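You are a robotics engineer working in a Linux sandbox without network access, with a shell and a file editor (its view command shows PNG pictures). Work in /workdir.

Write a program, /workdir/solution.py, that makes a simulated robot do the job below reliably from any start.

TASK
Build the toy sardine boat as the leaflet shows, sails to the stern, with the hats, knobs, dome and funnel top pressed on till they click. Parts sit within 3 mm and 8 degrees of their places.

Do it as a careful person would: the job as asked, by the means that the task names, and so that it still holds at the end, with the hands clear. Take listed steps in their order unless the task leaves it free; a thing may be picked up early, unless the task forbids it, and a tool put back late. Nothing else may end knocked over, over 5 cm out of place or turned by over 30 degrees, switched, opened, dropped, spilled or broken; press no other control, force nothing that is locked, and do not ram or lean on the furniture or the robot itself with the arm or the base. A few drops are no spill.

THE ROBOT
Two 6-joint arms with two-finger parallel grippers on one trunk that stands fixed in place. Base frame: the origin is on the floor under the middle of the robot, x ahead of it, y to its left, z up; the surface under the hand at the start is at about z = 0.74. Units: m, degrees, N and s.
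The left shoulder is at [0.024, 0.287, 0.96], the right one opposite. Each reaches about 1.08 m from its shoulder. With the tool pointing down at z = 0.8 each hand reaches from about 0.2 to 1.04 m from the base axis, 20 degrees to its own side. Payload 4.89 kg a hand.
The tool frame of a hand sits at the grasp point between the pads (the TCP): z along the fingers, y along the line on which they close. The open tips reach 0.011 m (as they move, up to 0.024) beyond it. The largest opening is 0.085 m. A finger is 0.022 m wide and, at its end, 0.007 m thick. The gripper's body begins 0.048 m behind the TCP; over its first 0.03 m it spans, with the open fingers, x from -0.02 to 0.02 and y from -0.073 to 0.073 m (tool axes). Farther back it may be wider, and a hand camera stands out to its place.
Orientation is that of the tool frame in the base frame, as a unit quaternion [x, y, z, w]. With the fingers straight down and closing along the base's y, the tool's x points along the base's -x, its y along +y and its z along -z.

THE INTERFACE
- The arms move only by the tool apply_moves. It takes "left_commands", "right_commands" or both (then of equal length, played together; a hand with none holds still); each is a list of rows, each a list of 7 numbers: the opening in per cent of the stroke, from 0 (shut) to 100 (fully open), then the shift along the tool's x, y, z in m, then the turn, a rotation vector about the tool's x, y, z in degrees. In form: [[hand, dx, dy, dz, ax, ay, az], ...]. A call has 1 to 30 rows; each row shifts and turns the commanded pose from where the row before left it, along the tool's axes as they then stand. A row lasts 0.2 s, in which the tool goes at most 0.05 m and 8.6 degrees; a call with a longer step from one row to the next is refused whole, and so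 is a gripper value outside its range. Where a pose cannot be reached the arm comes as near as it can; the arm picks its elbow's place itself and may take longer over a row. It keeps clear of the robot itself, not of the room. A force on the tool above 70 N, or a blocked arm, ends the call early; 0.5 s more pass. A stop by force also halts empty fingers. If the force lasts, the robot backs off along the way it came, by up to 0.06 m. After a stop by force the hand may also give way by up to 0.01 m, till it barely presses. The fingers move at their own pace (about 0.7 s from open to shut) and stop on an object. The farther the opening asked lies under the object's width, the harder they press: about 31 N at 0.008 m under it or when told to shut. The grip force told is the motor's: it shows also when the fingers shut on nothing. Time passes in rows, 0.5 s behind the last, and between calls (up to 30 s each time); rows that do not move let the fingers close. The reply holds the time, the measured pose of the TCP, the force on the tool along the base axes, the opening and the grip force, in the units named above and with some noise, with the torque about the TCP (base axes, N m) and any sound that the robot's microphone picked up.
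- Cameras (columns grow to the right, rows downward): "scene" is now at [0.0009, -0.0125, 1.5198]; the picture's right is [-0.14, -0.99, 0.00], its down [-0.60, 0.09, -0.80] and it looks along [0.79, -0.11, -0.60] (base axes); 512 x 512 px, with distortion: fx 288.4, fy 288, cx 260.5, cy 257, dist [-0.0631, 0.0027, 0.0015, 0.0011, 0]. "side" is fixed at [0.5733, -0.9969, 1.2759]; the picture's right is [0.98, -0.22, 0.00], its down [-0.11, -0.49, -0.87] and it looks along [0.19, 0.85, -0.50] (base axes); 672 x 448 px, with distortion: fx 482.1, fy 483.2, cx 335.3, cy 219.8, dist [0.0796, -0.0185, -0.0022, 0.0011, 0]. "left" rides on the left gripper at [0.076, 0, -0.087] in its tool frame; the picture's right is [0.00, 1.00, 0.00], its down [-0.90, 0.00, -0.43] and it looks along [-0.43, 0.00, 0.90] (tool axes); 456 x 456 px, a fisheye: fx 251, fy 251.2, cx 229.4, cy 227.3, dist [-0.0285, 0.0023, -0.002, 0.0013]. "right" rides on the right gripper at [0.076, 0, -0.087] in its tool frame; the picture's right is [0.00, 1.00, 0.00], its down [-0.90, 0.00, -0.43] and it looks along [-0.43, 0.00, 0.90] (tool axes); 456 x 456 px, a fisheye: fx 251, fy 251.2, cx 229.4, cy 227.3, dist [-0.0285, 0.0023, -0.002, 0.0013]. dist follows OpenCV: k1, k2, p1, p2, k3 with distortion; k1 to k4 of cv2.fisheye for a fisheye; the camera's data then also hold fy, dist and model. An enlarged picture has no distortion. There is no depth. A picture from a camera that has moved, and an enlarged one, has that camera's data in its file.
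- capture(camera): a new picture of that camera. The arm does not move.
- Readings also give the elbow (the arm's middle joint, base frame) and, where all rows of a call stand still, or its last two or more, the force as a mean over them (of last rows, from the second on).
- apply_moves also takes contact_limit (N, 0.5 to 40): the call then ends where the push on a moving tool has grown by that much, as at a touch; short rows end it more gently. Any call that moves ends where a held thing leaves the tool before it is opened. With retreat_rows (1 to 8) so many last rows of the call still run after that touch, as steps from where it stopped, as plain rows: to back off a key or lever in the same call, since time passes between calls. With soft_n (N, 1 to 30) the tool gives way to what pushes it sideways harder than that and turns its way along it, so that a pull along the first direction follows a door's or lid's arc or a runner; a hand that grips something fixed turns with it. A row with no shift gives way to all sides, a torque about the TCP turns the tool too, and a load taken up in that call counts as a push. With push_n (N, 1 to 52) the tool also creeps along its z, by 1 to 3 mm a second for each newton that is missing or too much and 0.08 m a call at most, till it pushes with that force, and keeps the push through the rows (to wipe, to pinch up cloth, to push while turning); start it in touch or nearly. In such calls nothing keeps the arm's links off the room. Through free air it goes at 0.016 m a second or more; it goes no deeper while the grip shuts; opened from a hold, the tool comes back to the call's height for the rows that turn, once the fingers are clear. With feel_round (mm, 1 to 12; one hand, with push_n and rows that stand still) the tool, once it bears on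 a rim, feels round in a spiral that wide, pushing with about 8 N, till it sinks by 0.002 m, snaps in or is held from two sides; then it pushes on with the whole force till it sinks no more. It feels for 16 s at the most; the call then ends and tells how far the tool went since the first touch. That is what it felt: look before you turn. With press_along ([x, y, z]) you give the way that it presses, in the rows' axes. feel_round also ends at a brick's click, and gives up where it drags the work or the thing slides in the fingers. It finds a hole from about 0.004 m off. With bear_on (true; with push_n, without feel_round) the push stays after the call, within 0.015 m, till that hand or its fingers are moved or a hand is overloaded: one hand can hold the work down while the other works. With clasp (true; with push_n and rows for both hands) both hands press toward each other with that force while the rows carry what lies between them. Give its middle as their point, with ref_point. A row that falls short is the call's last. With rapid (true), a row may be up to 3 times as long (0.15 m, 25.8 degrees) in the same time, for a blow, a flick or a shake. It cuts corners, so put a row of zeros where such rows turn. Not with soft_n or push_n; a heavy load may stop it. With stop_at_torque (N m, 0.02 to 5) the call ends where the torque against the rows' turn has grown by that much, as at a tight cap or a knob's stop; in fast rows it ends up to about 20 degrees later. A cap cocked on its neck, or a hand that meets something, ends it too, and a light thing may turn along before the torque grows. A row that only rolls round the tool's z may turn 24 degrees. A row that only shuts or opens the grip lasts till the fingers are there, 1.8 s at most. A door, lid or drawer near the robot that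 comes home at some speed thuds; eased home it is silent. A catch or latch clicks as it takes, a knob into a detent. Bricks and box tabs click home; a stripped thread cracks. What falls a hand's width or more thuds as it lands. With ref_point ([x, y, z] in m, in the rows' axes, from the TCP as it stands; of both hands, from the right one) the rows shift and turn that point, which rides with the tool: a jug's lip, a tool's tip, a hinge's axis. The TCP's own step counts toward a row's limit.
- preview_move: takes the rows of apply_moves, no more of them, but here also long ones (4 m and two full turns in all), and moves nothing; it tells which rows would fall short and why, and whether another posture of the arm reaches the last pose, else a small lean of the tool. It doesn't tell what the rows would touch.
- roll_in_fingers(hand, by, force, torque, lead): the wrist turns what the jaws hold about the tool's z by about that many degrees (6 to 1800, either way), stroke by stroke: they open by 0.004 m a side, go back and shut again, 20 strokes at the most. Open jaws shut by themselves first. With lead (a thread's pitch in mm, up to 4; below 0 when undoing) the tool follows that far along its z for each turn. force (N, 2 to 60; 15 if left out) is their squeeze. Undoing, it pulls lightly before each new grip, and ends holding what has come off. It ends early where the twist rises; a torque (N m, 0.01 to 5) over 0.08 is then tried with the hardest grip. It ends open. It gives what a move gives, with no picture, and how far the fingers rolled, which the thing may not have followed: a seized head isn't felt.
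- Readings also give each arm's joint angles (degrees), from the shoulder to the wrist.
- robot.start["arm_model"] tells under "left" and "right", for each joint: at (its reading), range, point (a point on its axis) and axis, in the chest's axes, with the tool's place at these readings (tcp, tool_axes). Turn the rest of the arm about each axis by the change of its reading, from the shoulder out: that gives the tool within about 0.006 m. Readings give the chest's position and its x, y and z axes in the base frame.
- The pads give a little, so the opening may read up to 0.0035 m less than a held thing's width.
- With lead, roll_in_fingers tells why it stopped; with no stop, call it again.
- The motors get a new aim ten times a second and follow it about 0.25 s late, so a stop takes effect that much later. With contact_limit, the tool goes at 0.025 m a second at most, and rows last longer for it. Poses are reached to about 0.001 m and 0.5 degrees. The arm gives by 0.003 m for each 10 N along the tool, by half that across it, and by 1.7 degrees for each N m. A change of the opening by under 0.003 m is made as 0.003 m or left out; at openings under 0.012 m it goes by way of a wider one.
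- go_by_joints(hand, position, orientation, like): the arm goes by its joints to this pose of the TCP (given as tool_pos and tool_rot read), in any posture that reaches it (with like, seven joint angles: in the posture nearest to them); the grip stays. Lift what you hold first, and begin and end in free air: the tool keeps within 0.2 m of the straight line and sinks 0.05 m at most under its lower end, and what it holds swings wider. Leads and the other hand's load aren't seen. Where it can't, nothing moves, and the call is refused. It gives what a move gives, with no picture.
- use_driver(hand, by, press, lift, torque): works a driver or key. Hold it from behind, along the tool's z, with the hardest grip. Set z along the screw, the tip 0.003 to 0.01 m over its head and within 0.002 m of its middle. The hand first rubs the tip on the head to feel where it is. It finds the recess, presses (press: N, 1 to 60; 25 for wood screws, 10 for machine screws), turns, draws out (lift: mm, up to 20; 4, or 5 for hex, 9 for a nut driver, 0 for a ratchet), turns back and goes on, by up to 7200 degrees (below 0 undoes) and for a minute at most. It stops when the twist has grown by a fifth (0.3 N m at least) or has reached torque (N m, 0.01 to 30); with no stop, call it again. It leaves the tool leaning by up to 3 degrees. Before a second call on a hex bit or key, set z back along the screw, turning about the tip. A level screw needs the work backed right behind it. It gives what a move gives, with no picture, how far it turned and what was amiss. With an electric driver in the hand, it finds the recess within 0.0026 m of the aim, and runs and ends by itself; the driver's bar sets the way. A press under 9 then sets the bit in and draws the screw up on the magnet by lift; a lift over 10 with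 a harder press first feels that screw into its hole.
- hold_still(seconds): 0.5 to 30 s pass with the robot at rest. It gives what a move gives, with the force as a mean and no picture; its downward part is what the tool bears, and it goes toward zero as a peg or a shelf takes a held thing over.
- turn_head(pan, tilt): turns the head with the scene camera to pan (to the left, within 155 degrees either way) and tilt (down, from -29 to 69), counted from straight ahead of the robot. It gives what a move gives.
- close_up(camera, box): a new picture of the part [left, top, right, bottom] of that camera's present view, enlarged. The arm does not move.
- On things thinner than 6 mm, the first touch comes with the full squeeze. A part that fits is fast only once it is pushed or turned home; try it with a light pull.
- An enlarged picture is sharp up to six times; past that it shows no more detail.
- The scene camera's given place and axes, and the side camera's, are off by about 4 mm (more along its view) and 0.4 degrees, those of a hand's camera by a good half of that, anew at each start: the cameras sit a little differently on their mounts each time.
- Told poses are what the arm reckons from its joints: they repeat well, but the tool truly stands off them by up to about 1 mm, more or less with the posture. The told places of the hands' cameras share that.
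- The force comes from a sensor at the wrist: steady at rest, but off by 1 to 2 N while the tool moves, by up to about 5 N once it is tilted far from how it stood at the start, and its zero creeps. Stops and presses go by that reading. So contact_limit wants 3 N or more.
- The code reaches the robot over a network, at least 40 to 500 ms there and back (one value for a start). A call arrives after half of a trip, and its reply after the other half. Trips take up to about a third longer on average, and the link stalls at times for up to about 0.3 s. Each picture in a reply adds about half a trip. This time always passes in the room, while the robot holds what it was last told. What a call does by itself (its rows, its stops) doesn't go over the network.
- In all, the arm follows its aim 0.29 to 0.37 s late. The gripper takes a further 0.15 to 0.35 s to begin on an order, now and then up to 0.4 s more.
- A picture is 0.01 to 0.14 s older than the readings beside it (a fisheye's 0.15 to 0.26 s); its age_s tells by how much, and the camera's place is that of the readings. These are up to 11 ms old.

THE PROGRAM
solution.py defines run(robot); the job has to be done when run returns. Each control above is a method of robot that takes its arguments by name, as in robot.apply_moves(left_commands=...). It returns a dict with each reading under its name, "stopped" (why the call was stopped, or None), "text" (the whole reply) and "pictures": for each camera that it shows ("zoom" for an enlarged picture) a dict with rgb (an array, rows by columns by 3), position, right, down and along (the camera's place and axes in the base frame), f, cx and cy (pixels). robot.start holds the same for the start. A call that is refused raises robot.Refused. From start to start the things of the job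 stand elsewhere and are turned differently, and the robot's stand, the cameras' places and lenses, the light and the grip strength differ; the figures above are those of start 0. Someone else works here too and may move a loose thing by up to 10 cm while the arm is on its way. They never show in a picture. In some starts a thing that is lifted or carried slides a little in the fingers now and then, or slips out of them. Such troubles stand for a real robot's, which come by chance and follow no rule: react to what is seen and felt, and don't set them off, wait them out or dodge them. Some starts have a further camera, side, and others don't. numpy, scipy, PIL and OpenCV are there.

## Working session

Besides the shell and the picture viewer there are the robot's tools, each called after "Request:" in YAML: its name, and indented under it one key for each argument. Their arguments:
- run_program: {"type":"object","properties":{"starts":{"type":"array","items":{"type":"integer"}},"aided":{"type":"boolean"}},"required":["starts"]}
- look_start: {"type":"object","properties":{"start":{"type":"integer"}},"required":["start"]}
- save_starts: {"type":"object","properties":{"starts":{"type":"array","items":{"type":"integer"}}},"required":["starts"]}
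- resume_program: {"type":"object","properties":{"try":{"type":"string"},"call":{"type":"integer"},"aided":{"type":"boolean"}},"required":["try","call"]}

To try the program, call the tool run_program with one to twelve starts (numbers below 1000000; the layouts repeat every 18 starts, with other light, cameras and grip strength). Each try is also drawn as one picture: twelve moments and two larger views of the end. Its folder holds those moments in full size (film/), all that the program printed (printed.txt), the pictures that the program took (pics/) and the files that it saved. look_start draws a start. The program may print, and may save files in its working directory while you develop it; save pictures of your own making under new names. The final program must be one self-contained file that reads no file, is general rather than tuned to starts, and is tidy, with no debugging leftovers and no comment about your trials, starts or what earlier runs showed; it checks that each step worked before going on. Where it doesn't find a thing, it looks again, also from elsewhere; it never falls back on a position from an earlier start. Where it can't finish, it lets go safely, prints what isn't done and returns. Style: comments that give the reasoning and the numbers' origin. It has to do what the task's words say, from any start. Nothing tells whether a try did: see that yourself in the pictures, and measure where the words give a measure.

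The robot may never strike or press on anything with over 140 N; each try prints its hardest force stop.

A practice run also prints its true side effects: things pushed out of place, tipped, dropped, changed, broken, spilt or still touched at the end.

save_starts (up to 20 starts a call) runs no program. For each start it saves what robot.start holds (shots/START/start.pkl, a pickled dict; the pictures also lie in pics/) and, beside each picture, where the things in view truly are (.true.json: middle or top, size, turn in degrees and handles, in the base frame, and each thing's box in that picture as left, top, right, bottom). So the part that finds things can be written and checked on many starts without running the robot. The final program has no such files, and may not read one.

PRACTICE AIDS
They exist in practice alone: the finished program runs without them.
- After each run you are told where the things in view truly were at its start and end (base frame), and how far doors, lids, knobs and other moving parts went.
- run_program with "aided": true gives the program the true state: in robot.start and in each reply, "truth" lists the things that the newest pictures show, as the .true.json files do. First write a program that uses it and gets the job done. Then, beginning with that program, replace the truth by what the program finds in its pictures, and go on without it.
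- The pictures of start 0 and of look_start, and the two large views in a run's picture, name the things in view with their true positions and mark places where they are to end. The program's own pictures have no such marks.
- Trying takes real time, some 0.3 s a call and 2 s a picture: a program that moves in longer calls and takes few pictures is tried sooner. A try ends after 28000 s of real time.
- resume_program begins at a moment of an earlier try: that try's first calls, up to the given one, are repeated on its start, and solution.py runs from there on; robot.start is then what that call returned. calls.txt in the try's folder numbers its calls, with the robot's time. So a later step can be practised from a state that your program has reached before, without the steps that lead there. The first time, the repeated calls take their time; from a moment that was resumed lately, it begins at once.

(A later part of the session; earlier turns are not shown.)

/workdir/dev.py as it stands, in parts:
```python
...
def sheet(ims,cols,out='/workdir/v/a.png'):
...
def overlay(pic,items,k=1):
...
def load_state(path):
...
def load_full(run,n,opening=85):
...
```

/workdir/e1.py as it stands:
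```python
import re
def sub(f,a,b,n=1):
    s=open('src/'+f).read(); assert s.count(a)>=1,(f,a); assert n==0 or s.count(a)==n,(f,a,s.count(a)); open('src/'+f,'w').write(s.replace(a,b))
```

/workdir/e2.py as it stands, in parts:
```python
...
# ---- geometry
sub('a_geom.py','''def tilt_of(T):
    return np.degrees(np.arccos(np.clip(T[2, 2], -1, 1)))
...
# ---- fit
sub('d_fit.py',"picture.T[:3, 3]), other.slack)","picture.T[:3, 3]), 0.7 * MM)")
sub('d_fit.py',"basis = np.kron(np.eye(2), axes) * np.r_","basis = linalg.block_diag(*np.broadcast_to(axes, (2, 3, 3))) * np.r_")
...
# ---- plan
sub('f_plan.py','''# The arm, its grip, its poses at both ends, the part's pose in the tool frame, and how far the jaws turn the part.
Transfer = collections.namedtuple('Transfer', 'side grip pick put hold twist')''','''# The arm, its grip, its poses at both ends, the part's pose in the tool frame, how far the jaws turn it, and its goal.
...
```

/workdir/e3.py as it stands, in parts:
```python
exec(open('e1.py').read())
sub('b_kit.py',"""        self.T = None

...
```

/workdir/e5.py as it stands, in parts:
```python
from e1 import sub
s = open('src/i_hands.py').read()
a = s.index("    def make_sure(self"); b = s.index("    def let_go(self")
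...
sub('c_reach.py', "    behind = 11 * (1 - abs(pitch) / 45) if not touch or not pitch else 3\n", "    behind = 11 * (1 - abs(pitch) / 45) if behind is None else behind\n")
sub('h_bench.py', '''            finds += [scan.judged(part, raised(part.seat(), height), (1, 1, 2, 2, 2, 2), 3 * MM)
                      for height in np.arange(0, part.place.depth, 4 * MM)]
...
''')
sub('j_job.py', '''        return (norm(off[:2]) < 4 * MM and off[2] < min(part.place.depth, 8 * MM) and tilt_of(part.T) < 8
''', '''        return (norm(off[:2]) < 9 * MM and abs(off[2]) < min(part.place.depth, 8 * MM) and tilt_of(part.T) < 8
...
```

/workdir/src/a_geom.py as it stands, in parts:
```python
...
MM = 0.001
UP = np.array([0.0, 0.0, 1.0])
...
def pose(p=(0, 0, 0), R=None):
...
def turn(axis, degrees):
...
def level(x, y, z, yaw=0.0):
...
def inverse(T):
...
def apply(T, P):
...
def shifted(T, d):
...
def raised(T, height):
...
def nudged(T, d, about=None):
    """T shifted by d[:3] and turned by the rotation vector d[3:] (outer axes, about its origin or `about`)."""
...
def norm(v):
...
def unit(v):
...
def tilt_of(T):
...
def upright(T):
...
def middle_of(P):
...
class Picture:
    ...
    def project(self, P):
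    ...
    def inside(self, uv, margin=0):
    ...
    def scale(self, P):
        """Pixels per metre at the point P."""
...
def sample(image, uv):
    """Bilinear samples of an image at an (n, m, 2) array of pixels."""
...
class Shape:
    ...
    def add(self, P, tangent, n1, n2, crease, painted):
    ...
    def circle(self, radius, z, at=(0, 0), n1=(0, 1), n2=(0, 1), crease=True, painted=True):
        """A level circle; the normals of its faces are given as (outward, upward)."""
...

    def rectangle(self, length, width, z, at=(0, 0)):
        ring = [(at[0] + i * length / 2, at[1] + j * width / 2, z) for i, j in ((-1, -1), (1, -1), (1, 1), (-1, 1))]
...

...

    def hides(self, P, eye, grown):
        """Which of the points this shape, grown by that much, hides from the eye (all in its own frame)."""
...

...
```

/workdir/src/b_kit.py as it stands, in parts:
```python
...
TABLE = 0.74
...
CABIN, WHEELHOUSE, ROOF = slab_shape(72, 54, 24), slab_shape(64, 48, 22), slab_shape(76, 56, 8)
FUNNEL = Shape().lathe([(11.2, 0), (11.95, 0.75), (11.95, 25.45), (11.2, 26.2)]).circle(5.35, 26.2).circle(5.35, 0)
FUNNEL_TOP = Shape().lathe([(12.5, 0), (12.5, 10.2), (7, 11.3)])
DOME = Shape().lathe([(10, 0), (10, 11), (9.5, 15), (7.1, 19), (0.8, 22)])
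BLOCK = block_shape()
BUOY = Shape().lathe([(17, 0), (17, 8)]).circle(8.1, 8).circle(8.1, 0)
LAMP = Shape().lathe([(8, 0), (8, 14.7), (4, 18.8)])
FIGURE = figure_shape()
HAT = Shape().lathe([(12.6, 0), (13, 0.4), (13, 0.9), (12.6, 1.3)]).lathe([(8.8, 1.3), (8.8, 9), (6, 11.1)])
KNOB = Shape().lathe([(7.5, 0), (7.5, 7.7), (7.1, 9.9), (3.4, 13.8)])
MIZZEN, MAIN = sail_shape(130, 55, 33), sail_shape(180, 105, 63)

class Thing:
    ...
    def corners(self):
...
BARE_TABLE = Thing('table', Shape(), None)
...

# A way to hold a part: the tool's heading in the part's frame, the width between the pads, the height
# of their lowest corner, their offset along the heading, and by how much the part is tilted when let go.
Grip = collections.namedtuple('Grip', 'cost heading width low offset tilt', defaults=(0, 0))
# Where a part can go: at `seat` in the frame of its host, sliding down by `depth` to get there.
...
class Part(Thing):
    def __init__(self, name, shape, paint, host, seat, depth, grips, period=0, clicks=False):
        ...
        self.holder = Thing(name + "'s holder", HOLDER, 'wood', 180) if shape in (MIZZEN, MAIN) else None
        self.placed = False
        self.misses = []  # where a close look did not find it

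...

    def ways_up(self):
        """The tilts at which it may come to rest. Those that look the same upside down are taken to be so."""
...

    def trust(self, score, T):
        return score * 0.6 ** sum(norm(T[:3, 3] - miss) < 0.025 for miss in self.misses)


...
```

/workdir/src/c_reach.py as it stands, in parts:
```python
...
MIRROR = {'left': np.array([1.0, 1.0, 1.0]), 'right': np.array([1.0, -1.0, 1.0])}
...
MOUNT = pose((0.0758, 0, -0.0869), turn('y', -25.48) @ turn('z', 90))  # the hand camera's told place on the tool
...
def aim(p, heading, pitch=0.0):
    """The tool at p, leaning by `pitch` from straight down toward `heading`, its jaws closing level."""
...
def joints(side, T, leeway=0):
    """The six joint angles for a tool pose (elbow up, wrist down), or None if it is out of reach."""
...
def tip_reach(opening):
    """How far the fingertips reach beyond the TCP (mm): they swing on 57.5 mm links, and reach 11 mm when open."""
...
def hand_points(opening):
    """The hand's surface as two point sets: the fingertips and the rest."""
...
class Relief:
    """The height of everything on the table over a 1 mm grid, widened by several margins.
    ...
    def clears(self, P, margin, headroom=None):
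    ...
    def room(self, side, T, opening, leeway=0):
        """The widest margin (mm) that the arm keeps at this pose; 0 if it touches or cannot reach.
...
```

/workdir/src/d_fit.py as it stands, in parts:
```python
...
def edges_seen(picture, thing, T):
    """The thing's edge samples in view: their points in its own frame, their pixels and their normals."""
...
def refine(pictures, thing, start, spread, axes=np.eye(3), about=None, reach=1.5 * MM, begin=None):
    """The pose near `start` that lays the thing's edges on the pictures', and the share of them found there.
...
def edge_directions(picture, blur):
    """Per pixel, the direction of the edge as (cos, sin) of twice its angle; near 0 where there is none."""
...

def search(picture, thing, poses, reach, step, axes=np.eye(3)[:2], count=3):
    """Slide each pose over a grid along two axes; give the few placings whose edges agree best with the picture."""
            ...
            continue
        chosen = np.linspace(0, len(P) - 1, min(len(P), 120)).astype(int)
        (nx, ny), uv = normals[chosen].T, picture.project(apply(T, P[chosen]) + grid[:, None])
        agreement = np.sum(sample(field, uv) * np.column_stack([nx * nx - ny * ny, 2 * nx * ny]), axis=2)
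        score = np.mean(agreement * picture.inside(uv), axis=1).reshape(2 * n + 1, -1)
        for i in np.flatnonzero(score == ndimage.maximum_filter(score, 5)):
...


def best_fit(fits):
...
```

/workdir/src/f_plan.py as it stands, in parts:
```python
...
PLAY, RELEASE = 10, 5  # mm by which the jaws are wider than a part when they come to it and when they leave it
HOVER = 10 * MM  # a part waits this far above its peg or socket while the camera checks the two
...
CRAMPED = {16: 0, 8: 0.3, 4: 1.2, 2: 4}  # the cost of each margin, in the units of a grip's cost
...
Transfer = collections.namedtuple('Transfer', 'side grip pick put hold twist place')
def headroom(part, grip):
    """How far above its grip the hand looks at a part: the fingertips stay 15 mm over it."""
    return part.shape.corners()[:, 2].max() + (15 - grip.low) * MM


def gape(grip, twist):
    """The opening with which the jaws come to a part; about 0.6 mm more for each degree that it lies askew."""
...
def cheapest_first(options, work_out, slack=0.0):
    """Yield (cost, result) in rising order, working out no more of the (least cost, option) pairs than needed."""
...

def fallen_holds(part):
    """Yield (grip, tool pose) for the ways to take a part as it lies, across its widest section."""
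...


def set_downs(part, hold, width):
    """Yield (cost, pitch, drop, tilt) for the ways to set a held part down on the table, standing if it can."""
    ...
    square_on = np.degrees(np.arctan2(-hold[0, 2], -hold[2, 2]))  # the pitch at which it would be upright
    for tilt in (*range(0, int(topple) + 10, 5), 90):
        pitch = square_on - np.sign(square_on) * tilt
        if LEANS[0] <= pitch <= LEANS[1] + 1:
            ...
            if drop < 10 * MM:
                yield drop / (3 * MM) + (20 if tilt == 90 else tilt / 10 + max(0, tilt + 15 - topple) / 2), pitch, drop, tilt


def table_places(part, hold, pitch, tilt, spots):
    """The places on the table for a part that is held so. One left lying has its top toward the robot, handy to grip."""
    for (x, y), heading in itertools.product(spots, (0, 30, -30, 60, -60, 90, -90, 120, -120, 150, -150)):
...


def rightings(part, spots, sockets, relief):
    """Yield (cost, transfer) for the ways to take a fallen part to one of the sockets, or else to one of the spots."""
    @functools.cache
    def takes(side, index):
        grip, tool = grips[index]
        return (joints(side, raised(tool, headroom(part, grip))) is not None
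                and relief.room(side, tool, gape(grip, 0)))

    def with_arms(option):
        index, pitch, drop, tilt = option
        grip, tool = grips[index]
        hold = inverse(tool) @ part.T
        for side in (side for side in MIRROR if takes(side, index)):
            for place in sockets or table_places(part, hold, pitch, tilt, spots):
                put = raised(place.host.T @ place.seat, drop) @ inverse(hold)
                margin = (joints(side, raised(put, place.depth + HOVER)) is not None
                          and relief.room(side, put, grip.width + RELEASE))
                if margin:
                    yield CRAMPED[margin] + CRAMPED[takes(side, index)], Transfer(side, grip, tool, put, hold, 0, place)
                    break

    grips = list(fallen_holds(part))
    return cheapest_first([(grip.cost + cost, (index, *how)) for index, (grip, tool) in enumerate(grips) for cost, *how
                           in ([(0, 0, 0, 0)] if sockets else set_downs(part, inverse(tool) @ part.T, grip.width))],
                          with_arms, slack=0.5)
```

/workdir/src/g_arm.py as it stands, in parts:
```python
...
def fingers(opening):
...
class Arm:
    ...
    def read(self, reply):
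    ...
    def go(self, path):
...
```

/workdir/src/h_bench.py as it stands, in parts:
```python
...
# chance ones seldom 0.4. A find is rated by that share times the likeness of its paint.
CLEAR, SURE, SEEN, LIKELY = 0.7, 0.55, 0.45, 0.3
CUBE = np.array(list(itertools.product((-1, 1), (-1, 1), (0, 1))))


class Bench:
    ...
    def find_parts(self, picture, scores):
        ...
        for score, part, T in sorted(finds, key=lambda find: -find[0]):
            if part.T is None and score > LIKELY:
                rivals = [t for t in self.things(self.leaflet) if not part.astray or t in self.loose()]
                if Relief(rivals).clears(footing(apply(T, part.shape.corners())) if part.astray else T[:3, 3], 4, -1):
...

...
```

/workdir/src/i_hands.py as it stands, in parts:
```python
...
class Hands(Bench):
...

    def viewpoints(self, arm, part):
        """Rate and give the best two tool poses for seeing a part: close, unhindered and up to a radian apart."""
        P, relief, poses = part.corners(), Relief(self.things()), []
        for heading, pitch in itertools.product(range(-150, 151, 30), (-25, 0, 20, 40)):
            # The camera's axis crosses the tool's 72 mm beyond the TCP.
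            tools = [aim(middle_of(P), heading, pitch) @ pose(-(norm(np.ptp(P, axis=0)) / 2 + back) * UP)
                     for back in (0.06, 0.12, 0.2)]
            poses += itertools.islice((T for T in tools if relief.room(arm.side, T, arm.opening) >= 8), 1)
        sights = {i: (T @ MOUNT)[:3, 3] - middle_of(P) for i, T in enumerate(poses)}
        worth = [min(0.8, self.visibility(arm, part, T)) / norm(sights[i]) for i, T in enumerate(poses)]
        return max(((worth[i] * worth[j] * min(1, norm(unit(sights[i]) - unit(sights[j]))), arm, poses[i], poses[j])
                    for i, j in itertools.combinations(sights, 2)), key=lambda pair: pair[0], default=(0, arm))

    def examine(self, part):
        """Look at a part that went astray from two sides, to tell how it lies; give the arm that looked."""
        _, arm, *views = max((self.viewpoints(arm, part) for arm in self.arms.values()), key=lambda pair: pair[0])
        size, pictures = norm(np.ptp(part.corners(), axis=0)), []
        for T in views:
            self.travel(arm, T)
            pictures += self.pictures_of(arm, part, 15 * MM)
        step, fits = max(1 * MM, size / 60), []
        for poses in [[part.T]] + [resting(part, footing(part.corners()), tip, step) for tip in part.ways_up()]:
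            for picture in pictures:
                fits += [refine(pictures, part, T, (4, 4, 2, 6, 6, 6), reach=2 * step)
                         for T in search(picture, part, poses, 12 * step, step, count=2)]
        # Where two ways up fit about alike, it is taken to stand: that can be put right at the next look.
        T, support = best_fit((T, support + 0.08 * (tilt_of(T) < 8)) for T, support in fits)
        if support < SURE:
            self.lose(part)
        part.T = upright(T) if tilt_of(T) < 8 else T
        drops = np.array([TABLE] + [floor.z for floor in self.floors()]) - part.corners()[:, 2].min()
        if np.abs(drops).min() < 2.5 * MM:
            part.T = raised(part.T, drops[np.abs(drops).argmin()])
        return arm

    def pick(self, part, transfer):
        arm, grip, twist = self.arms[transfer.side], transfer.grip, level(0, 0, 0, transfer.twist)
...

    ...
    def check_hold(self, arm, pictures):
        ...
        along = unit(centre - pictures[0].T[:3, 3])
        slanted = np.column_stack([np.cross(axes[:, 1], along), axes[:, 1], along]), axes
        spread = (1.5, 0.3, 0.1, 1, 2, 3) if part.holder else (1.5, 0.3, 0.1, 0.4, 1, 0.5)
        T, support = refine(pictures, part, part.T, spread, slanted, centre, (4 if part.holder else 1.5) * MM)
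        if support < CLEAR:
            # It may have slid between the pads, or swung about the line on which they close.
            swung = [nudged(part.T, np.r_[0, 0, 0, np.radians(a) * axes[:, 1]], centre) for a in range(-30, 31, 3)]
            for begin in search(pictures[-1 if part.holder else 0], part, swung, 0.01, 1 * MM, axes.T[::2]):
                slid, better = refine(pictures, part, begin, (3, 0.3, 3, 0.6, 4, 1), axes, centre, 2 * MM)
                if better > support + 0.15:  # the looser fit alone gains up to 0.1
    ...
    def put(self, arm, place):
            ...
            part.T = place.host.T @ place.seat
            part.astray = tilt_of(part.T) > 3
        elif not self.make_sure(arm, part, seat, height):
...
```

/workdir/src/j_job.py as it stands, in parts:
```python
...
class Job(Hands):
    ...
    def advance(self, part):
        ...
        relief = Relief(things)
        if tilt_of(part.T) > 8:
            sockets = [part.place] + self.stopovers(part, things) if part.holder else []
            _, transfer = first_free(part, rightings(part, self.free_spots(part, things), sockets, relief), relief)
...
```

View /workdir/v/a.png

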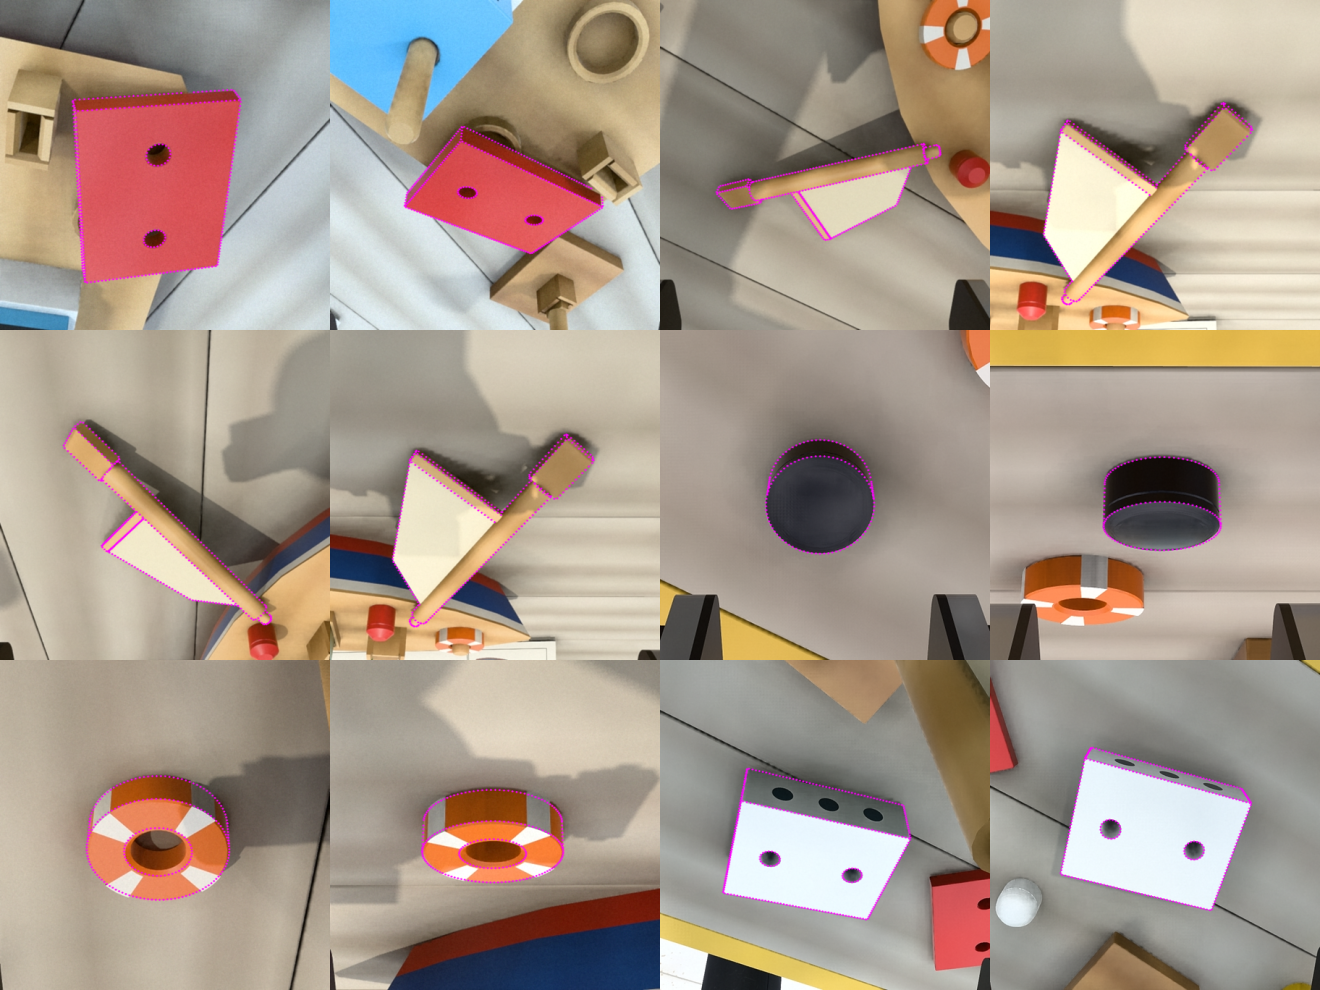

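```bash
cd /workdir; cp -r src src_old23; cat > e6.py <<'EOF'
from e1 import sub
def between(f, a, b, new):
    s = open('src/' + f).read(); i = s.index(a); j = s.index(b, i) if b else len(s)
    open('src/' + f, 'w').write(s[:i] + new + s[j:])

# shapes: bores
sub('a_geom.py', '''    def rectangle(self,''', '''    def bore(self, radius):
        """The mouth of a hole in the underside."""
        return self.circle(radius, 0, n1=(0, -1), n2=(0, -1))

    def rectangle(self,''')
sub('a_geom.py', '''    def hides(self, P, eye, grown):''', '''    def middle(self):
        return middle_of(self.corners())

    def size(self):
        return norm(np.ptp(self.corners(), axis=0))

    def hides(self, P, eye, grown):''')
sub('b_kit.py', ".circle(5.35, 26.2).circle(5.35, 0)", ".circle(5.35, 26.2).bore(5.35)")
sub('b_kit.py', "(7, 11.3)])\n", "(7, 11.3)]).bore(4.3)\n")
sub('b_kit.py', "(0.8, 22)])\n", "(0.8, 22)]).bore(4.3)\n")
sub('b_kit.py', ".circle(8.1, 8).circle(8.1, 0)", ".circle(8.1, 8).bore(8.1)")
sub('b_kit.py', "(4, 18.8)])\n", "(4, 18.8)]).bore(3.6)\n")
sub('b_kit.py', "(6, 11.1)])\n", "(6, 11.1)]).bore(3.4)\n")
sub('b_kit.py', "(3.4, 13.8)])\n", "(3.4, 13.8)]).bore(3.4)\n")
sub('b_kit.py', '''# A way to hold a part: the tool's heading in the part's frame, the width between the pads, the height
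# of their lowest corner, their offset along the heading, and by how much the part is tilted when let go.
Grip = collections.namedtuple('Grip', 'cost heading width low offset tilt', defaults=(0, 0))''',
'''# A way to hold a part: the tool's heading in the part's frame, the width between the pads, the height of their
# lowest corner, their offset along the heading, by how much the part is tilted when let go and, if it has
# fallen, how far it stands up between the fingers.
Grip = collections.namedtuple('Grip', 'cost heading width low offset tilt rise', defaults=(0, 0, 0))''')
sub('b_kit.py', '''        self.placed = False
''', '''        self.reversible = shape in (CABIN, WHEELHOUSE, ROOF, FUNNEL, BUOY)  # the same upside down
        self.placed = False
''')
between('b_kit.py', "    def ways_up(self):", "    def trust(", '''    def askew(self):
        return tilt_of(self.T) > (8 if self.holder else 2)  # a mast leans by up to 3 degrees in a socket

    def ways_up(self):
        """The tilts at which it may come to rest on a flat top."""
        if self.holder:
            return [turn('x', 90), turn('x', -90)]
        if self.period:
            return [np.eye(3), turn('x', 90), turn('y', 90)] + [turn('x', 180)] * (not self.reversible)
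        return [turn('y', tilt) for tilt in ((0, 90) if self.reversible else (0, 90, 120, 150, 180))]

''')

# general pose search
sub('d_fit.py', '''        chosen = np.linspace(0, len(P) - 1, min(len(P), 120)).astype(int)
        (nx, ny), uv = normals[chosen].T, picture.project(apply(T, P[chosen]) + grid[:, None])
        agreement = np.sum(sample(field, uv) * np.column_stack([nx * nx - ny * ny, 2 * nx * ny]), axis=2)
''', '''        chosen = np.linspace(0, len(P) - 1, min(len(P), 120)).astype(int)
        uv = picture.project(apply(T, P[chosen]) + grid[:, None])
        agreement = np.sum(sample(field, uv) * doubled(normals[chosen]), axis=2)
''')
sub('d_fit.py', '''def search(picture,''', '''def doubled(normals):
    nx, ny = normals.T
    return np.column_stack([nx * nx - ny * ny, 2 * nx * ny])


def search(picture,''')
open('src/d_fit.py', 'a').write('''

def orientations(part, step=12):
    """Rotations some `step` degrees apart, for every way in which a part can lie."""
    # The part's axis runs over a sphere, of 41253 square degrees, in a sunflower's spiral.
    tilts = np.degrees(np.arccos(np.linspace(1, -1, 41253 // step ** 2)))
    return [turn('z', 137.5 * i) @ turn('y', tilt) @ turn('z', spin) for i, tilt in enumerate(tilts)
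            for spin in range(0, part.period or 1, step) if tilt <= 90 or not part.reversible]


def tumble(pictures, part, reach, step, count):
    """Try a part in every orientation within `reach` of its supposed place; give the poses that agree best."""
    middle = part.shape.middle()
    centre, n, half = apply(part.T, middle), int(reach / step), int(0.65 * part.shape.size() / step)
    shifts = np.stack(np.meshgrid(*[np.arange(-n, n + 1) * step] * 3), axis=-1).reshape(-1, 3)
    shifts = shifts[norm(shifts) <= reach]

    def matcher(picture):
        """Gives the agreement for all shifts at once, since a shift does little more than slide the part's image."""
        cell, origin, bare = step * picture.scale(centre), picture.project(centre), copy.copy(picture)
        bare.screens = []

        def cells(uv, limit):
            return tuple(np.clip(np.round((uv - origin) / cell).astype(int) + limit, 0, 2 * limit).T[::-1])

        def match(T):
            _, uv, normals = edges_seen(bare, part, T)
            template = np.zeros((2 * half + 1, 2 * half + 1, 2), np.float32)
            np.add.at(template, cells(uv, half), doubled(normals) / max(len(uv), 1))
            return cv2.matchTemplate(field, template, cv2.TM_CCORR)[slides]

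        grid = origin + np.stack(np.meshgrid(*[np.arange(-half - n, half + n + 1) * cell] * 2), axis=-1)
        field = sample(edge_directions(picture, float(max(1, round(0.8 * cell)))), grid)
        field, slides = np.float32(field * picture.inside(grid)[..., None]), cells(picture.project(centre + shifts), n)
        return match

    matchers, found = [matcher(picture) for picture in pictures], []
    for R in orientations(part):
        T = pose(centre - R @ middle, R)
        score = sum(match(T) for match in matchers)
        found.append((score.max(), shifted(T, shifts[score.argmax()])))
    return [T for _, T in heapq.nlargest(count, found, key=lambda item: item[0])]


def how_it_lies(pictures, part, reach, others):
    """The pose, in any orientation, that pictures from several sides show a part in; and the support in each.

    It is not sought where one of the other parts is known to be.
    """
    middle, step = part.shape.middle(), max(1.2 * MM, part.shape.size() / 35)

    def fitted(T, lean=12):
        for share, near in ((1, 2.5 * step), (0.35, step)):
            spread = share * np.array([8, 8, 8, lean, lean, 12])
            T, _ = refine(pictures, part, T, spread, about=apply(T, middle), reach=near)
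        # The arm's errors differ from view to view, so each view is judged with a little play.
        supports = np.array([refine([picture], part, T, [0.7] * 6)[1] for picture in pictures])
        counts = [len(edges_seen(picture, part, T)[0]) for picture in pictures]
        taken = any(norm(apply(T, middle) - apply(other.T, other.shape.middle())) < 7 * MM for other in others)
        # Edges that show count for a pose and missing ones against it: that tells a top from an underside.
        return -np.inf if taken else (supports - 0.45) @ counts, T, supports

    def turned(T, R):
        return pose(apply(T, middle) - R @ middle, R)

    def best(fits):
        return max(fits, key=lambda fit: fit[0])

    found = best(fitted(T) for T in [part.T] + tumble(pictures, part, reach, step, 40 if part.holder else 24))
    flipped = turned(found[1], found[1][:3, :3] @ turn('x', 180))
    if not part.reversible:
        found = best([found, fitted(flipped)])
    elif tilt_of(flipped) < 90:
        found = fitted(flipped)
    # If it fits about as well standing, it stands.
    evidence, *standing = fitted(turned(found[1], upright(found[1])[:3, :3]), lean=0.01)
    return standing if evidence > found[0] - 0.1 * abs(found[0]) else found[1:]
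''')

between('i_hands.py', "    def viewpoints(", "    def pick(", '''    def viewpoints(self, arm, part):
        """Rate and give three tool poses for seeing a part: close, unhindered and up to a radian apart."""
        middle, relief, options = middle_of(part.corners()), Relief(self.things()), []
        for heading, pitch in itertools.product(range(-150, 151, 30), (-25, 0, 20, 40)):
            # The camera's axis crosses the tool's 72 mm beyond the TCP.
            tools = [aim(middle, heading, pitch) @ pose(-(part.shape.size() / 2 + back) * UP)
                     for back in (0.06, 0.12, 0.2)]
            for T in itertools.islice((T for T in tools if relief.room(arm.side, T, arm.opening) >= 8), 1):
                sight = (T @ MOUNT)[:3, 3] - middle
                options.append((min(0.8, self.visibility(arm, part, T)) / norm(sight), unit(sight), T))
        chosen = []
        for _ in range(min(3, len(options))):
            rated = [(worth * min([1] + [norm(sight - view[1]) for view in chosen]), sight, T)
                     for worth, sight, T in options]
            chosen.append(max(rated, key=lambda view: view[0]))
        return sum(view[0] for view in chosen), arm, [view[2] for view in chosen]

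    def examine(self, part):
        """Look at a part that went astray from several sides, to tell how it lies; give the arm that looked."""
        _, arm, views = max((self.viewpoints(arm, part) for arm in self.arms.values()), key=lambda rated: rated[0])
        if len(views) < 2:
            self.lose(part)
        reach, pictures = 0.025 + part.shape.size() / 5, []  # the survey may have it on the wrong level
        for T in views:
            self.travel(arm, T)
            pictures += self.pictures_of(arm, part, 0.7 * reach)[-1:]
        T, supports = how_it_lies(pictures, part, reach, [p for p in self.parts if p in self.things(part)])
        if sorted(supports)[-2] < SURE:
            self.lose(part)
        part.T = T
        drops = np.array([TABLE] + [floor.z for floor in self.floors()]) - part.corners()[:, 2].min()
        if np.abs(drops).min() < 2.5 * MM:
            part.T = raised(part.T, drops[np.abs(drops).argmin()])
        return arm

''')
sub('j_job.py', "        if tilt_of(part.T) > 8:\n", "        if part.askew():\n")
sub('i_hands.py', "part.astray = tilt_of(part.T) > 3", "part.astray = part.askew()")

# in-hand spin of a mast
between('i_hands.py', "        slanted = np.column_stack", "        if support < CLEAR:", '''        slanted = np.column_stack([np.cross(axes[:, 1], along), axes[:, 1], along])
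        if part.holder:  # the round mast may roll between the pads
            own = np.column_stack([np.cross(axes[:, 1], part.T[:3, 2]), axes[:, 1], part.T[:3, 2]])
            T, support = best_fit(refine(pictures, part, part.T, (1.5, 0.3, 0.1, 1, 2, 6), (slanted, own), centre,
                                         4 * MM, part.T @ level(0, 0, 0, roll)) for roll in range(-15, 16, 3))
        else:
            T, support = refine(pictures, part, part.T, (1.5, 0.3, 0.1, 0.4, 1, 0.5), (slanted, axes), centre)
''')
sub('i_hands.py', "swung = [nudged(part.T, np.r_", "swung = [nudged(T, np.r_")

# grips on fallen parts
sub('f_plan.py', "    return part.shape.corners()[:, 2].max() + (15 - grip.low) * MM\n",
    "    return (grip.rise or part.shape.corners()[:, 2].max() - grip.low * MM) + 15 * MM\n")
between('f_plan.py', "def fallen_holds(", "def set_downs(", '''def pinches(part):
    """The (cost, point, axis, width) for the lines along which the pads can close on a part; points in its frame."""
    P, (x, y, z) = part.shape.corners() / MM, part.T[:3, :3].T
    size, radii = np.ptp(P, axis=0), norm(P[:, :2])
    if part.period == 180:
        return [((abs(u) + abs(w)) / 15, np.roll((0, u), i).tolist() + [size[2] / 2 + w], axis, size[i])
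                for i, axis in enumerate((x, y))
                for u in np.array([-1, 0, 1]) * (size[1 - i] / 2 - 8) for w in {0, size[2] / 2 - 4, 4 - size[2] / 2}]
    # A round section is taken along a level line; any will do if its axis is upright.
    hints = [turn('z', a)[0] for a in range(0, 180, 30)] if abs(z[2]) > 0.95 else []
    across = [unit(np.cross(z, hint)) for hint in hints + [UP] * (abs(z[2]) < 0.999)]
    if part.holder:
        return [(0, (0, 0, size[2] - 10), axis, 10) for axis in across] + [(0, (0, 0, 12), x, 16), (0, (0, 0, 12), y, 6)]
    widest = P[radii > radii.max() - 0.1, 2]
    waist, play = (widest.max() + widest.min()) / 2, max(0, np.ptp(widest) / 2 - 4)
    return [(abs(w) / 15, (0, 0, waist + w), axis, 2 * radii.max()) for axis in across for w in {0, play, -play}]


def fallen_holds(part):
    """Yield (grip, tool pose) for the ways to take a part as it lies."""
    own, top = Relief([part]), part.corners()[:, 2].max()
    for (cost, point, axis, width), sign in itertools.product(pinches(part), (1, -1)):
        if abs(axis[2]) > 0.6:
            continue
        x, point = unit(np.cross(UP, sign * axis)), np.array(point)
        upon = pose(apply(part.T, point * MM), np.column_stack([x, sign * axis, np.cross(x, sign * axis)]))
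        grip = Grip(0, 0, width, point[2], rise=top - upon[2, 3] + 7 * MM)
        tips, rest = hand_points(round(gape(grip, 0)))
        # The line may lie anywhere across the 22 mm of the pads, and 3 or 7 mm in from their tips.
        for pitch, aside, depth in itertools.product((*LEANS, *range(-45, 31, 15)), (-7, -3.5, 0, 3.5, 7), (3, 7)):
            tool = upon @ pose(R=turn('y', -pitch)) @ pose(np.array([aside, 0, depth - tip_reach(width)]) * MM)
            if own.clears(apply(tool, tips), 1, 0.5) and own.clears(apply(tool, rest), 1, 2):
                yield grip._replace(cost=cost + (abs(aside) + 7 - depth) / 10 + 3 * abs(axis[2])), tool


''')
sub('f_plan.py', "    for tilt in (*range(0, int(topple) + 10, 5), 90):\n", "    for tilt in (90,) if part.holder else (*range(0, int(topple) + 10, 5), 90):\n")
sub('f_plan.py', '''                yield drop / (3 * MM) + (20 if tilt == 90 else tilt / 10 + max(0, tilt + 15 - topple) / 2), pitch, drop, tilt
''', '''                risk = 20 if tilt == 90 else tilt / 10 + max(0, tilt + 15 - topple) / 2
                yield drop / (3 * MM) + risk, pitch, drop, tilt
''')
sub('f_plan.py', '''    """The places on the table for a part that is held so. One left lying has its top toward the robot, handy to grip."""''',
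    '''    """The places on the table for a part held so. One left lying has its top toward the robot, handy to grip."""''')
between('f_plan.py', "def rightings(", None, '''def rightings(part, spots, sockets, relief):
    """Yield (cost, transfer) for the ways to take a fallen part to one of the sockets, or else to one of the spots."""
    @functools.cache
    def takes(side, index):
        grip, tool = grips[index]
        return (joints(side, raised(tool, headroom(part, grip))) is not None
                and relief.room(side, tool, gape(grip, 0)))

    def with_arms(option):
        index, pitch, drop, tilt = option
        grip, tool = grips[index]
        hold = inverse(tool) @ part.T
        for side in (side for side in MIRROR if takes(side, index)):
            for place in sockets if pitch is None else table_places(part, hold, pitch, tilt, spots):
                put = raised(place.host.T @ place.seat, drop) @ inverse(hold)
                margin = (joints(side, raised(put, place.depth + HOVER)) is not None
                          and relief.room(side, put, grip.width + RELEASE))
                if margin:
                    way = Transfer(side, grip, tool, put, hold, 0, place)
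                    yield CRAMPED[margin] + CRAMPED[takes(side, index)], way
                    break

    grips, into_socket = list(fallen_holds(part)), [(0, None, 0, 0)] * bool(sockets)
    return cheapest_first([(grip.cost + cost, (index, *how)) for index, (grip, tool) in enumerate(grips)
                           for cost, *how in [*into_socket, *set_downs(part, inverse(tool) @ part.T, grip.width)]],
                          with_arms, slack=0.5)
''')
sub('h_bench.py', "            if part.T is None and score > LIKELY:\n                rivals", "            if part.T is None and score > (FAINT if part.astray else LIKELY):\n                rivals")
sub('h_bench.py', "CLEAR, SURE, SEEN, LIKELY = 0.7, 0.55, 0.45, 0.3\n", "CLEAR, SURE, SEEN, LIKELY = 0.7, 0.55, 0.45, 0.3\nFAINT = 0.1  # enough to go and examine a part that went astray, since it may lie at any slant\n")
EOF
python3 e6.py && ./mk.sh && cat t8.py && cat > t9.py <<'EOF'
from dev import *
ims=[]
for a in sys.argv[1:]:
    run,n=a.split(':'); pics,part,by,D=load_full(run,int(n))
    t=time.time(); T,s=how_it_lies(pics,part,0.025+part.shape.size()/5,[p for p in by.values() if isinstance(p,Part) and p is not part and p.T is not None])
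    print(run,n,part.name,f'{time.time()-t:.0f}s',T[:3,3]*1e3,T[:3,2],s)
    ims+=[overlay(p,[(part,T)]) for p in pics[-3:]]
sheet([cv2.resize(i,(300,300),interpolation=cv2.INTER_AREA) for i in ims],min(len(ims),6 if len(ims)>6 else 3))
EOF
grep -h "examine" runs/020*/log.txt runs/023_start20[59]/log.txt | head -12; python3 t9.py 023_start207:18 023_start209:80 023_start200:32 023_start215:95
```

```text
2292 solution.py
exec(open('dev.py').read())
rng=np.random.default_rng(int(sys.argv[1]))
run='019_start201'
import re
st={m[1]:int(m[2]) for l in open(f'runs/{run}/log.txt') if (m:=re.match(r'== (.*) call (\d+)',l))}
for name in sys.argv[2:]:
    out=[]; t=time.time()
    for trial in range(6):
        b=load_state(f'runs/{run}/state{st[name]}.pkl'); p=b.by[name]; b.set_hull(b.hull.T)
        tips=[R for R in p.ways_up() if R[2,2]<.99]
        if p.shape is HAT: tips=[turn('y',118),turn('y',180)]
        elif not p.period: tips=[turn('y',90)]
        rel=Relief(b.things(p))
        while True:
            x,y=rng.uniform(.68,.95),rng.uniform(-.4,.4); tip=tips[rng.integers(len(tips))]
            p.T=level(x,y,TABLE,rng.uniform(0,360))@pose(-footing(p.shape.corners()@tip.T),tip)
            if (rel.heights(apply(p.T,p.shape.edges[:,:3]),16)<TABLE+.001).all(): break
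        log=[f'{x:.2f},{y:.2f} ax{np.degrees(np.arctan2(p.T[1,2],p.T[0,2])):.0f} t{tilt_of(p.T):.0f}:']
        def carry(p,x):
            lean=lambda T:np.degrees(np.arccos(-T[2,2]))*(1 if T[2,0]<=0 else -1)
            p.T=x.place.host.T@x.place.seat; p.placed=x.place is p.place; tl=tilt_of(p.T)
            log.append(f'[{lean(x.pick):.0f}>{lean(x.put):.0f} t{tl:.0f} dz{(x.put@x.hold)[2,3]*1e3-p.T[2,3]*1e3:.0f}{" ok" if p.placed else ""}]')
            if tl<60: p.T=upright(p.T); p.T[2,3]=TABLE if x.place.host is BARE_TABLE else p.T[2,3]
        b.carry=carry
        try:
            for k in range(5):
                if not p.placed: b.advance(p)
        except Setback as e: log.append('FAIL')
        out.append(' '.join(log))
    print(name,round(time.time()-t),*out,sep='\n   ',flush=True)
   examine blue knob at [885.2 641.1 747.6] axis [-0.7 -0.7 -0. ] tilt 91 s=0.82 f005
   examine blue knob at [662.6  56.5 747.5] axis [-0.   1.   0.1] tilt 85 s=0.66 f009
   examine blue knob at [675.7 119.9 740. ] axis [ 0. -0.  1.] tilt 0 s=0.92 f012
   examine gold knob at [908.  198.6 795.7] axis [-0.6 -0.  -0.8] tilt 143 s=0.19 f040
   examine gold knob at [945.  240.  963.6] axis [0. 0. 1.] tilt 0 s=0.82 f044
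   examine cabin at [749.8 518.4 740. ] axis [0. 0. 1.] tilt 0 s=0.85 f006
   examine roof at [714.6 526.7 740. ] axis [0. 0. 1.] tilt 0 s=0.61 f014
   examine mizzen sail at [793.5 336.7 746. ] axis [ 0.8 -0.5  0.2] tilt 80 s=0.18 f080
   examine mizzen sail at [800.4 338.9 746. ] axis [ 0.8 -0.6  0.2] tilt 80 s=0.24 f088
   examine mizzen sail at [ 821.1 -217.3  758. ] axis [0.9 0.5 0. ] tilt 90 s=0.04 f096
   examine mizzen sail at [958.2 110.3 788. ] axis [ 0.2  1.  -0. ] tilt 90 s=0.05 f104
   examine mizzen sail at [950.4  62.4 788. ] axis [ 0.3  1.  -0.1] tilt 93 s=0.06 f112
023_start207 18 roof 11s [911.87 234.55 787.32] [0.16 0.19 0.97] [0.83 0.78]
023_start209 80 mizzen sail 39s [800.3  339.78 744.84] [ 0.72 -0.61  0.33] [0.86 0.83]
023_start200 32 funnel top 5s [676.04 435.41 740.97] [-0. -0.  1.] [0.85 0.94]
023_start215 95 main sail 86s [ 886.44 -315.18  752.09] [-0.03 -0.    1.  ] [0.75 0.65 0.34 0.59]
```

```bash
cd /workdir; python3 t9.py 020_start205:5 020_start205:9 020_start205:12; cat > t10.py <<'EOF'
from dev import *
lean=lambda T:np.degrees(np.arccos(-T[2,2]))*(1 if T[2,0]<=0 else -1)
for run,n,st in (('023_start207',18,75),('023_start209',80,334)):
    pics,part,by,D=load_full(run,n)
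    b=load_state(f'runs/{run}/state{st}.pkl'); p=b.by[part.name]
    p.T=how_it_lies(pics,part,0.025+part.shape.size()/5,[])[0]
    def carry(p,x):
        p.T=x.place.host.T@x.place.seat; p.placed=x.place is p.place; tl=tilt_of(p.T)
        print(f'{x.side} {x.grip} [{lean(x.pick):.0f}>{lean(x.put):.0f} t{tl:.0f} dz{(x.put@x.hold)[2,3]*1e3-p.T[2,3]*1e3:.0f}{" ok" if p.placed else ""}]',p.T[:3,3], round(time.time()-t))
        if tl<60: p.T=upright(p.T); p.T[2,3]=TABLE if x.place.host is BARE_TABLE else p.T[2,3]
    b.carry=carry; t=time.time()
    try:
        for k in range(5):
            if not p.placed: b.advance(p)
    except Setback as e: print('FAIL',e)
EOF
python3 t10.py
```

```text
020_start205 5 blue knob 5s [885.18 641.12 747.12] [-0.72 -0.69 -0.02] [0.79 0.85]
020_start205 9 blue knob 5s [662.63  56.48 746.48] [-0.03  1.    0.09] [1.   0.97]
020_start205 12 blue knob 5s [675.82 119.87 739.81] [-0.  0.  1.] [0.94 0.89]
left Grip(cost=np.float64(0.6776112981626504), heading=0, width=np.float64(76.0), low=np.float64(4.0), offset=0, tilt=0, rise=np.float64(0.020753975906845683)) [5>8 t5 dz0] [0.74 0.1  0.74] 2
left Grip(cost=0.0, heading=0, width=56, low=1.5, offset=0, tilt=0, rise=0) [0>0 t0 dz0 ok] [0.9  0.13 0.83] 2Traceback (most recent call last):
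  File "/workdir/t10.py", line 14, in <module>
    if not p.placed: b.advance(p)
                     ~~~~~~~~~^^^
  File "/workdir/src/j_job.py", line 110, in advance
    _, transfer = first_free(part, rightings(part, self.free_spots(part, things), sockets, relief), relief)
                                   ~~~~~~~~~^^^^^^^^^^^^^^^^^^^^^^^^^^^^^^^^^^^^^^^^^^^^^^^^^^^^^^
  File "/workdir/src/f_plan.py", line 243, in rightings
    grips, into_socket = list(fallen_holds(part)), [(0, None, 0, 0)] * bool(sockets)
                         ~~~~^^^^^^^^^^^^^^^^^^^^
  File "/workdir/src/f_plan.py", line 182, in fallen_holds
    for (cost, point, axis, width), sign in itertools.product(pinches(part), (1, -1)):
                                                              ~~~~~~~^^^^^^
  File "/workdir/src/f_plan.py", line 171, in pinches
    across = [unit(np.cross(z, hint)) for hint in hints + [UP] * (abs(z[2]) < 0.999)]
                                                          ~~~~~^~~~~~~~~~~~~~~~~~~~~
TypeError: can't multiply sequence by non-int of type 'numpy.bool'
```

View /workdir/v/a.png

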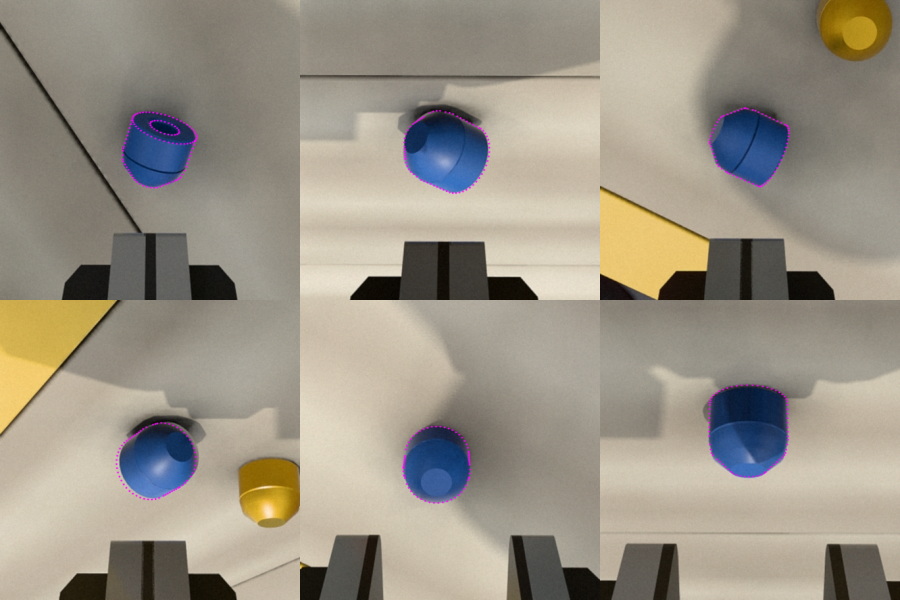

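```bash
cd /workdir; cat > e7.py <<'EOF'
from e1 import sub
sub('f_plan.py', '''    hints = [turn('z', a)[0] for a in range(0, 180, 30)] if abs(z[2]) > 0.95 else []
    across = [unit(np.cross(z, hint)) for hint in hints + [UP] * (abs(z[2]) < 0.999)]
''', '''    hints = [turn('z', a)[0] for a in range(0, 180, 30)] if abs(z[2]) > 0.9 else [UP]
    across = [unit(np.cross(z, hint)) for hint in hints]
''')
sub('f_plan.py', "    # A round section is taken along a level line; any will do if its axis is upright.\n", "    # A round section is taken along a level line, or along any if it is nearly level itself.\n")
sub('f_plan.py', '''        return [(0, (0, 0, size[2] - 10), axis, 10) for axis in across] + [(0, (0, 0, 12), x, 16), (0, (0, 0, 12), y, 6)]
''', '''        foot = [(0, (0, 0, 12), x, 16), (0, (0, 0, 12), y, 6)]
        return foot + [(0, (0, 0, size[2] - 10), axis, 10) for axis in across]
''')
EOF
python3 e7.py; python3 t10.py | sed 's/np.float64//g'; timeout 500 python3 t8.py 3 roof "aft sardine block" "white hat" "main sail" "green lamp"
```

```text
left Grip(cost=(0.6776112981626504), heading=0, width=(76.0), low=(4.0), offset=0, tilt=0, rise=(0.020753975906845683)) [5>8 t5 dz0] [0.74 0.1  0.74] 2
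left Grip(cost=0.0, heading=0, width=56, low=1.5, offset=0, tilt=0, rise=0) [0>0 t0 dz0 ok] [0.9  0.13 0.83] 2
left Grip(cost=(1.1), heading=0, width=10, low=(127.0), offset=0, tilt=0, rise=(0.012836965202642096)) [15>-55 t0 dz0] [0.85 0.45 0.75] 1
left Grip(cost=1, heading=240, width=10, low=123.5, offset=0, tilt=0, rise=0) [15>15 t0 dz0 ok] [ 0.88 -0.04  0.78] 1
roof
   10
   0.70,-0.21 ax120 t90: [30>-55 t5 dz0] [0>0 t0 dz0 ok]
   0.72,0.19 ax51 t90: [30>-55 t5 dz0] [0>0 t0 dz0 ok]
   0.88,0.37 ax-127 t90: [0>-55 t35 dz0] [0>0 t0 dz0 ok]
   0.69,0.17 ax33 t90: [-58>27 t5 dz0] [0>0 t0 dz0 ok]
   0.79,-0.02 ax161 t90: [-58>22 t10 dz0] [0>0 t0 dz0 ok]
   0.73,0.20 ax-89 t90: [-58>27 t5 dz0] [0>0 t0 dz0 ok]
aft sardine block
   14
   0.73,0.37 ax135 t90: [-58>32 t0 dz0] [15>15 t0 dz0 ok]
   0.73,-0.23 ax46 t90: [-45>45 t0 dz0] [15>15 t0 dz0 ok]
   0.76,-0.01 ax-144 t180: [-45>45 t90 dz0] [-58>32 t0 dz0] [15>15 t0 dz0 ok]
   0.78,0.07 ax151 t90: [-58>32 t0 dz0] [15>15 t0 dz0 ok]
   0.82,-0.24 ax50 t90: [30>-55 t5 dz0] [15>15 t0 dz0 ok]
   0.88,0.36 ax178 t90: [-15>-55 t50 dz0] [15>15 t0 dz0 ok]
white hat
   9
   0.90,0.26 ax91 t180: FAIL
   0.81,-0.13 ax-154 t118: [30>-58 t30 dz3] [0>nan t0 dz0 ok]
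   0.77,0.09 ax-150 t118: [-58>25 t35 dz1] [0>nan t0 dz0 ok]
   0.71,-0.05 ax-106 t180: [-45>45 t90 dz0] [-58>7 t25 dz0] [0>nan t0 dz0 ok]
   0.70,-0.26 ax-175 t118: [-58>25 t35 dz1] [0>nan t0 dz0 ok]
   0.79,0.13 ax71 t118: [0>-58 t60 dz4] [45>-0 t15 dz1] [0>nan t0 dz0 ok]
main sail
   10
   0.76,-0.13 ax103 t90: [45>-45 t0 dz0] [25>25 t0 dz0 ok]
   0.76,-0.10 ax88 t90: [45>-45 t0 dz0] [25>25 t0 dz0 ok]
   0.68,-0.13 ax7 t90: [0>90 t0 dz0 ok]
   0.72,-0.01 ax148 t90: [45>-45 t0 dz-0] [25>25 t0 dz0 ok]
   0.73,0.08 ax85 t90: [45>-45 t0 dz0] [25>25 t0 dz0 ok]
   0.69,0.13 ax-41 t90: [0>-90 t0 dz0] [25>25 t0 dz0 ok]
green lamp
   8
   0.72,0.24 ax-15 t90: [-30>45 t15 dz1] [0>0 t0 dz0 ok]
   0.73,0.39 ax4 t90: [-15>45 t30 dz0] [0>0 t0 dz0 ok]
   0.87,0.30 ax83 t90: [-15>-55 t50 dz0] [0>0 t0 dz0 ok]
   0.69,-0.08 ax119 t90: [15>-55 t20 dz0] [0>0 t0 dz0 ok]
   0.71,0.36 ax16 t90: [-15>45 t30 dz0] [0>0 t0 dz0 ok]
   0.79,0.09 ax10 t90: [0>45 t45 dz1] [0>0 t0 dz0 ok]/workdir/t8.py:20: RuntimeWarning: invalid value encountered in arccos
  lean=lambda T:np.degrees(np.arccos(-T[2,2]))*(1 if T[2,0]<=0 else -1)
```

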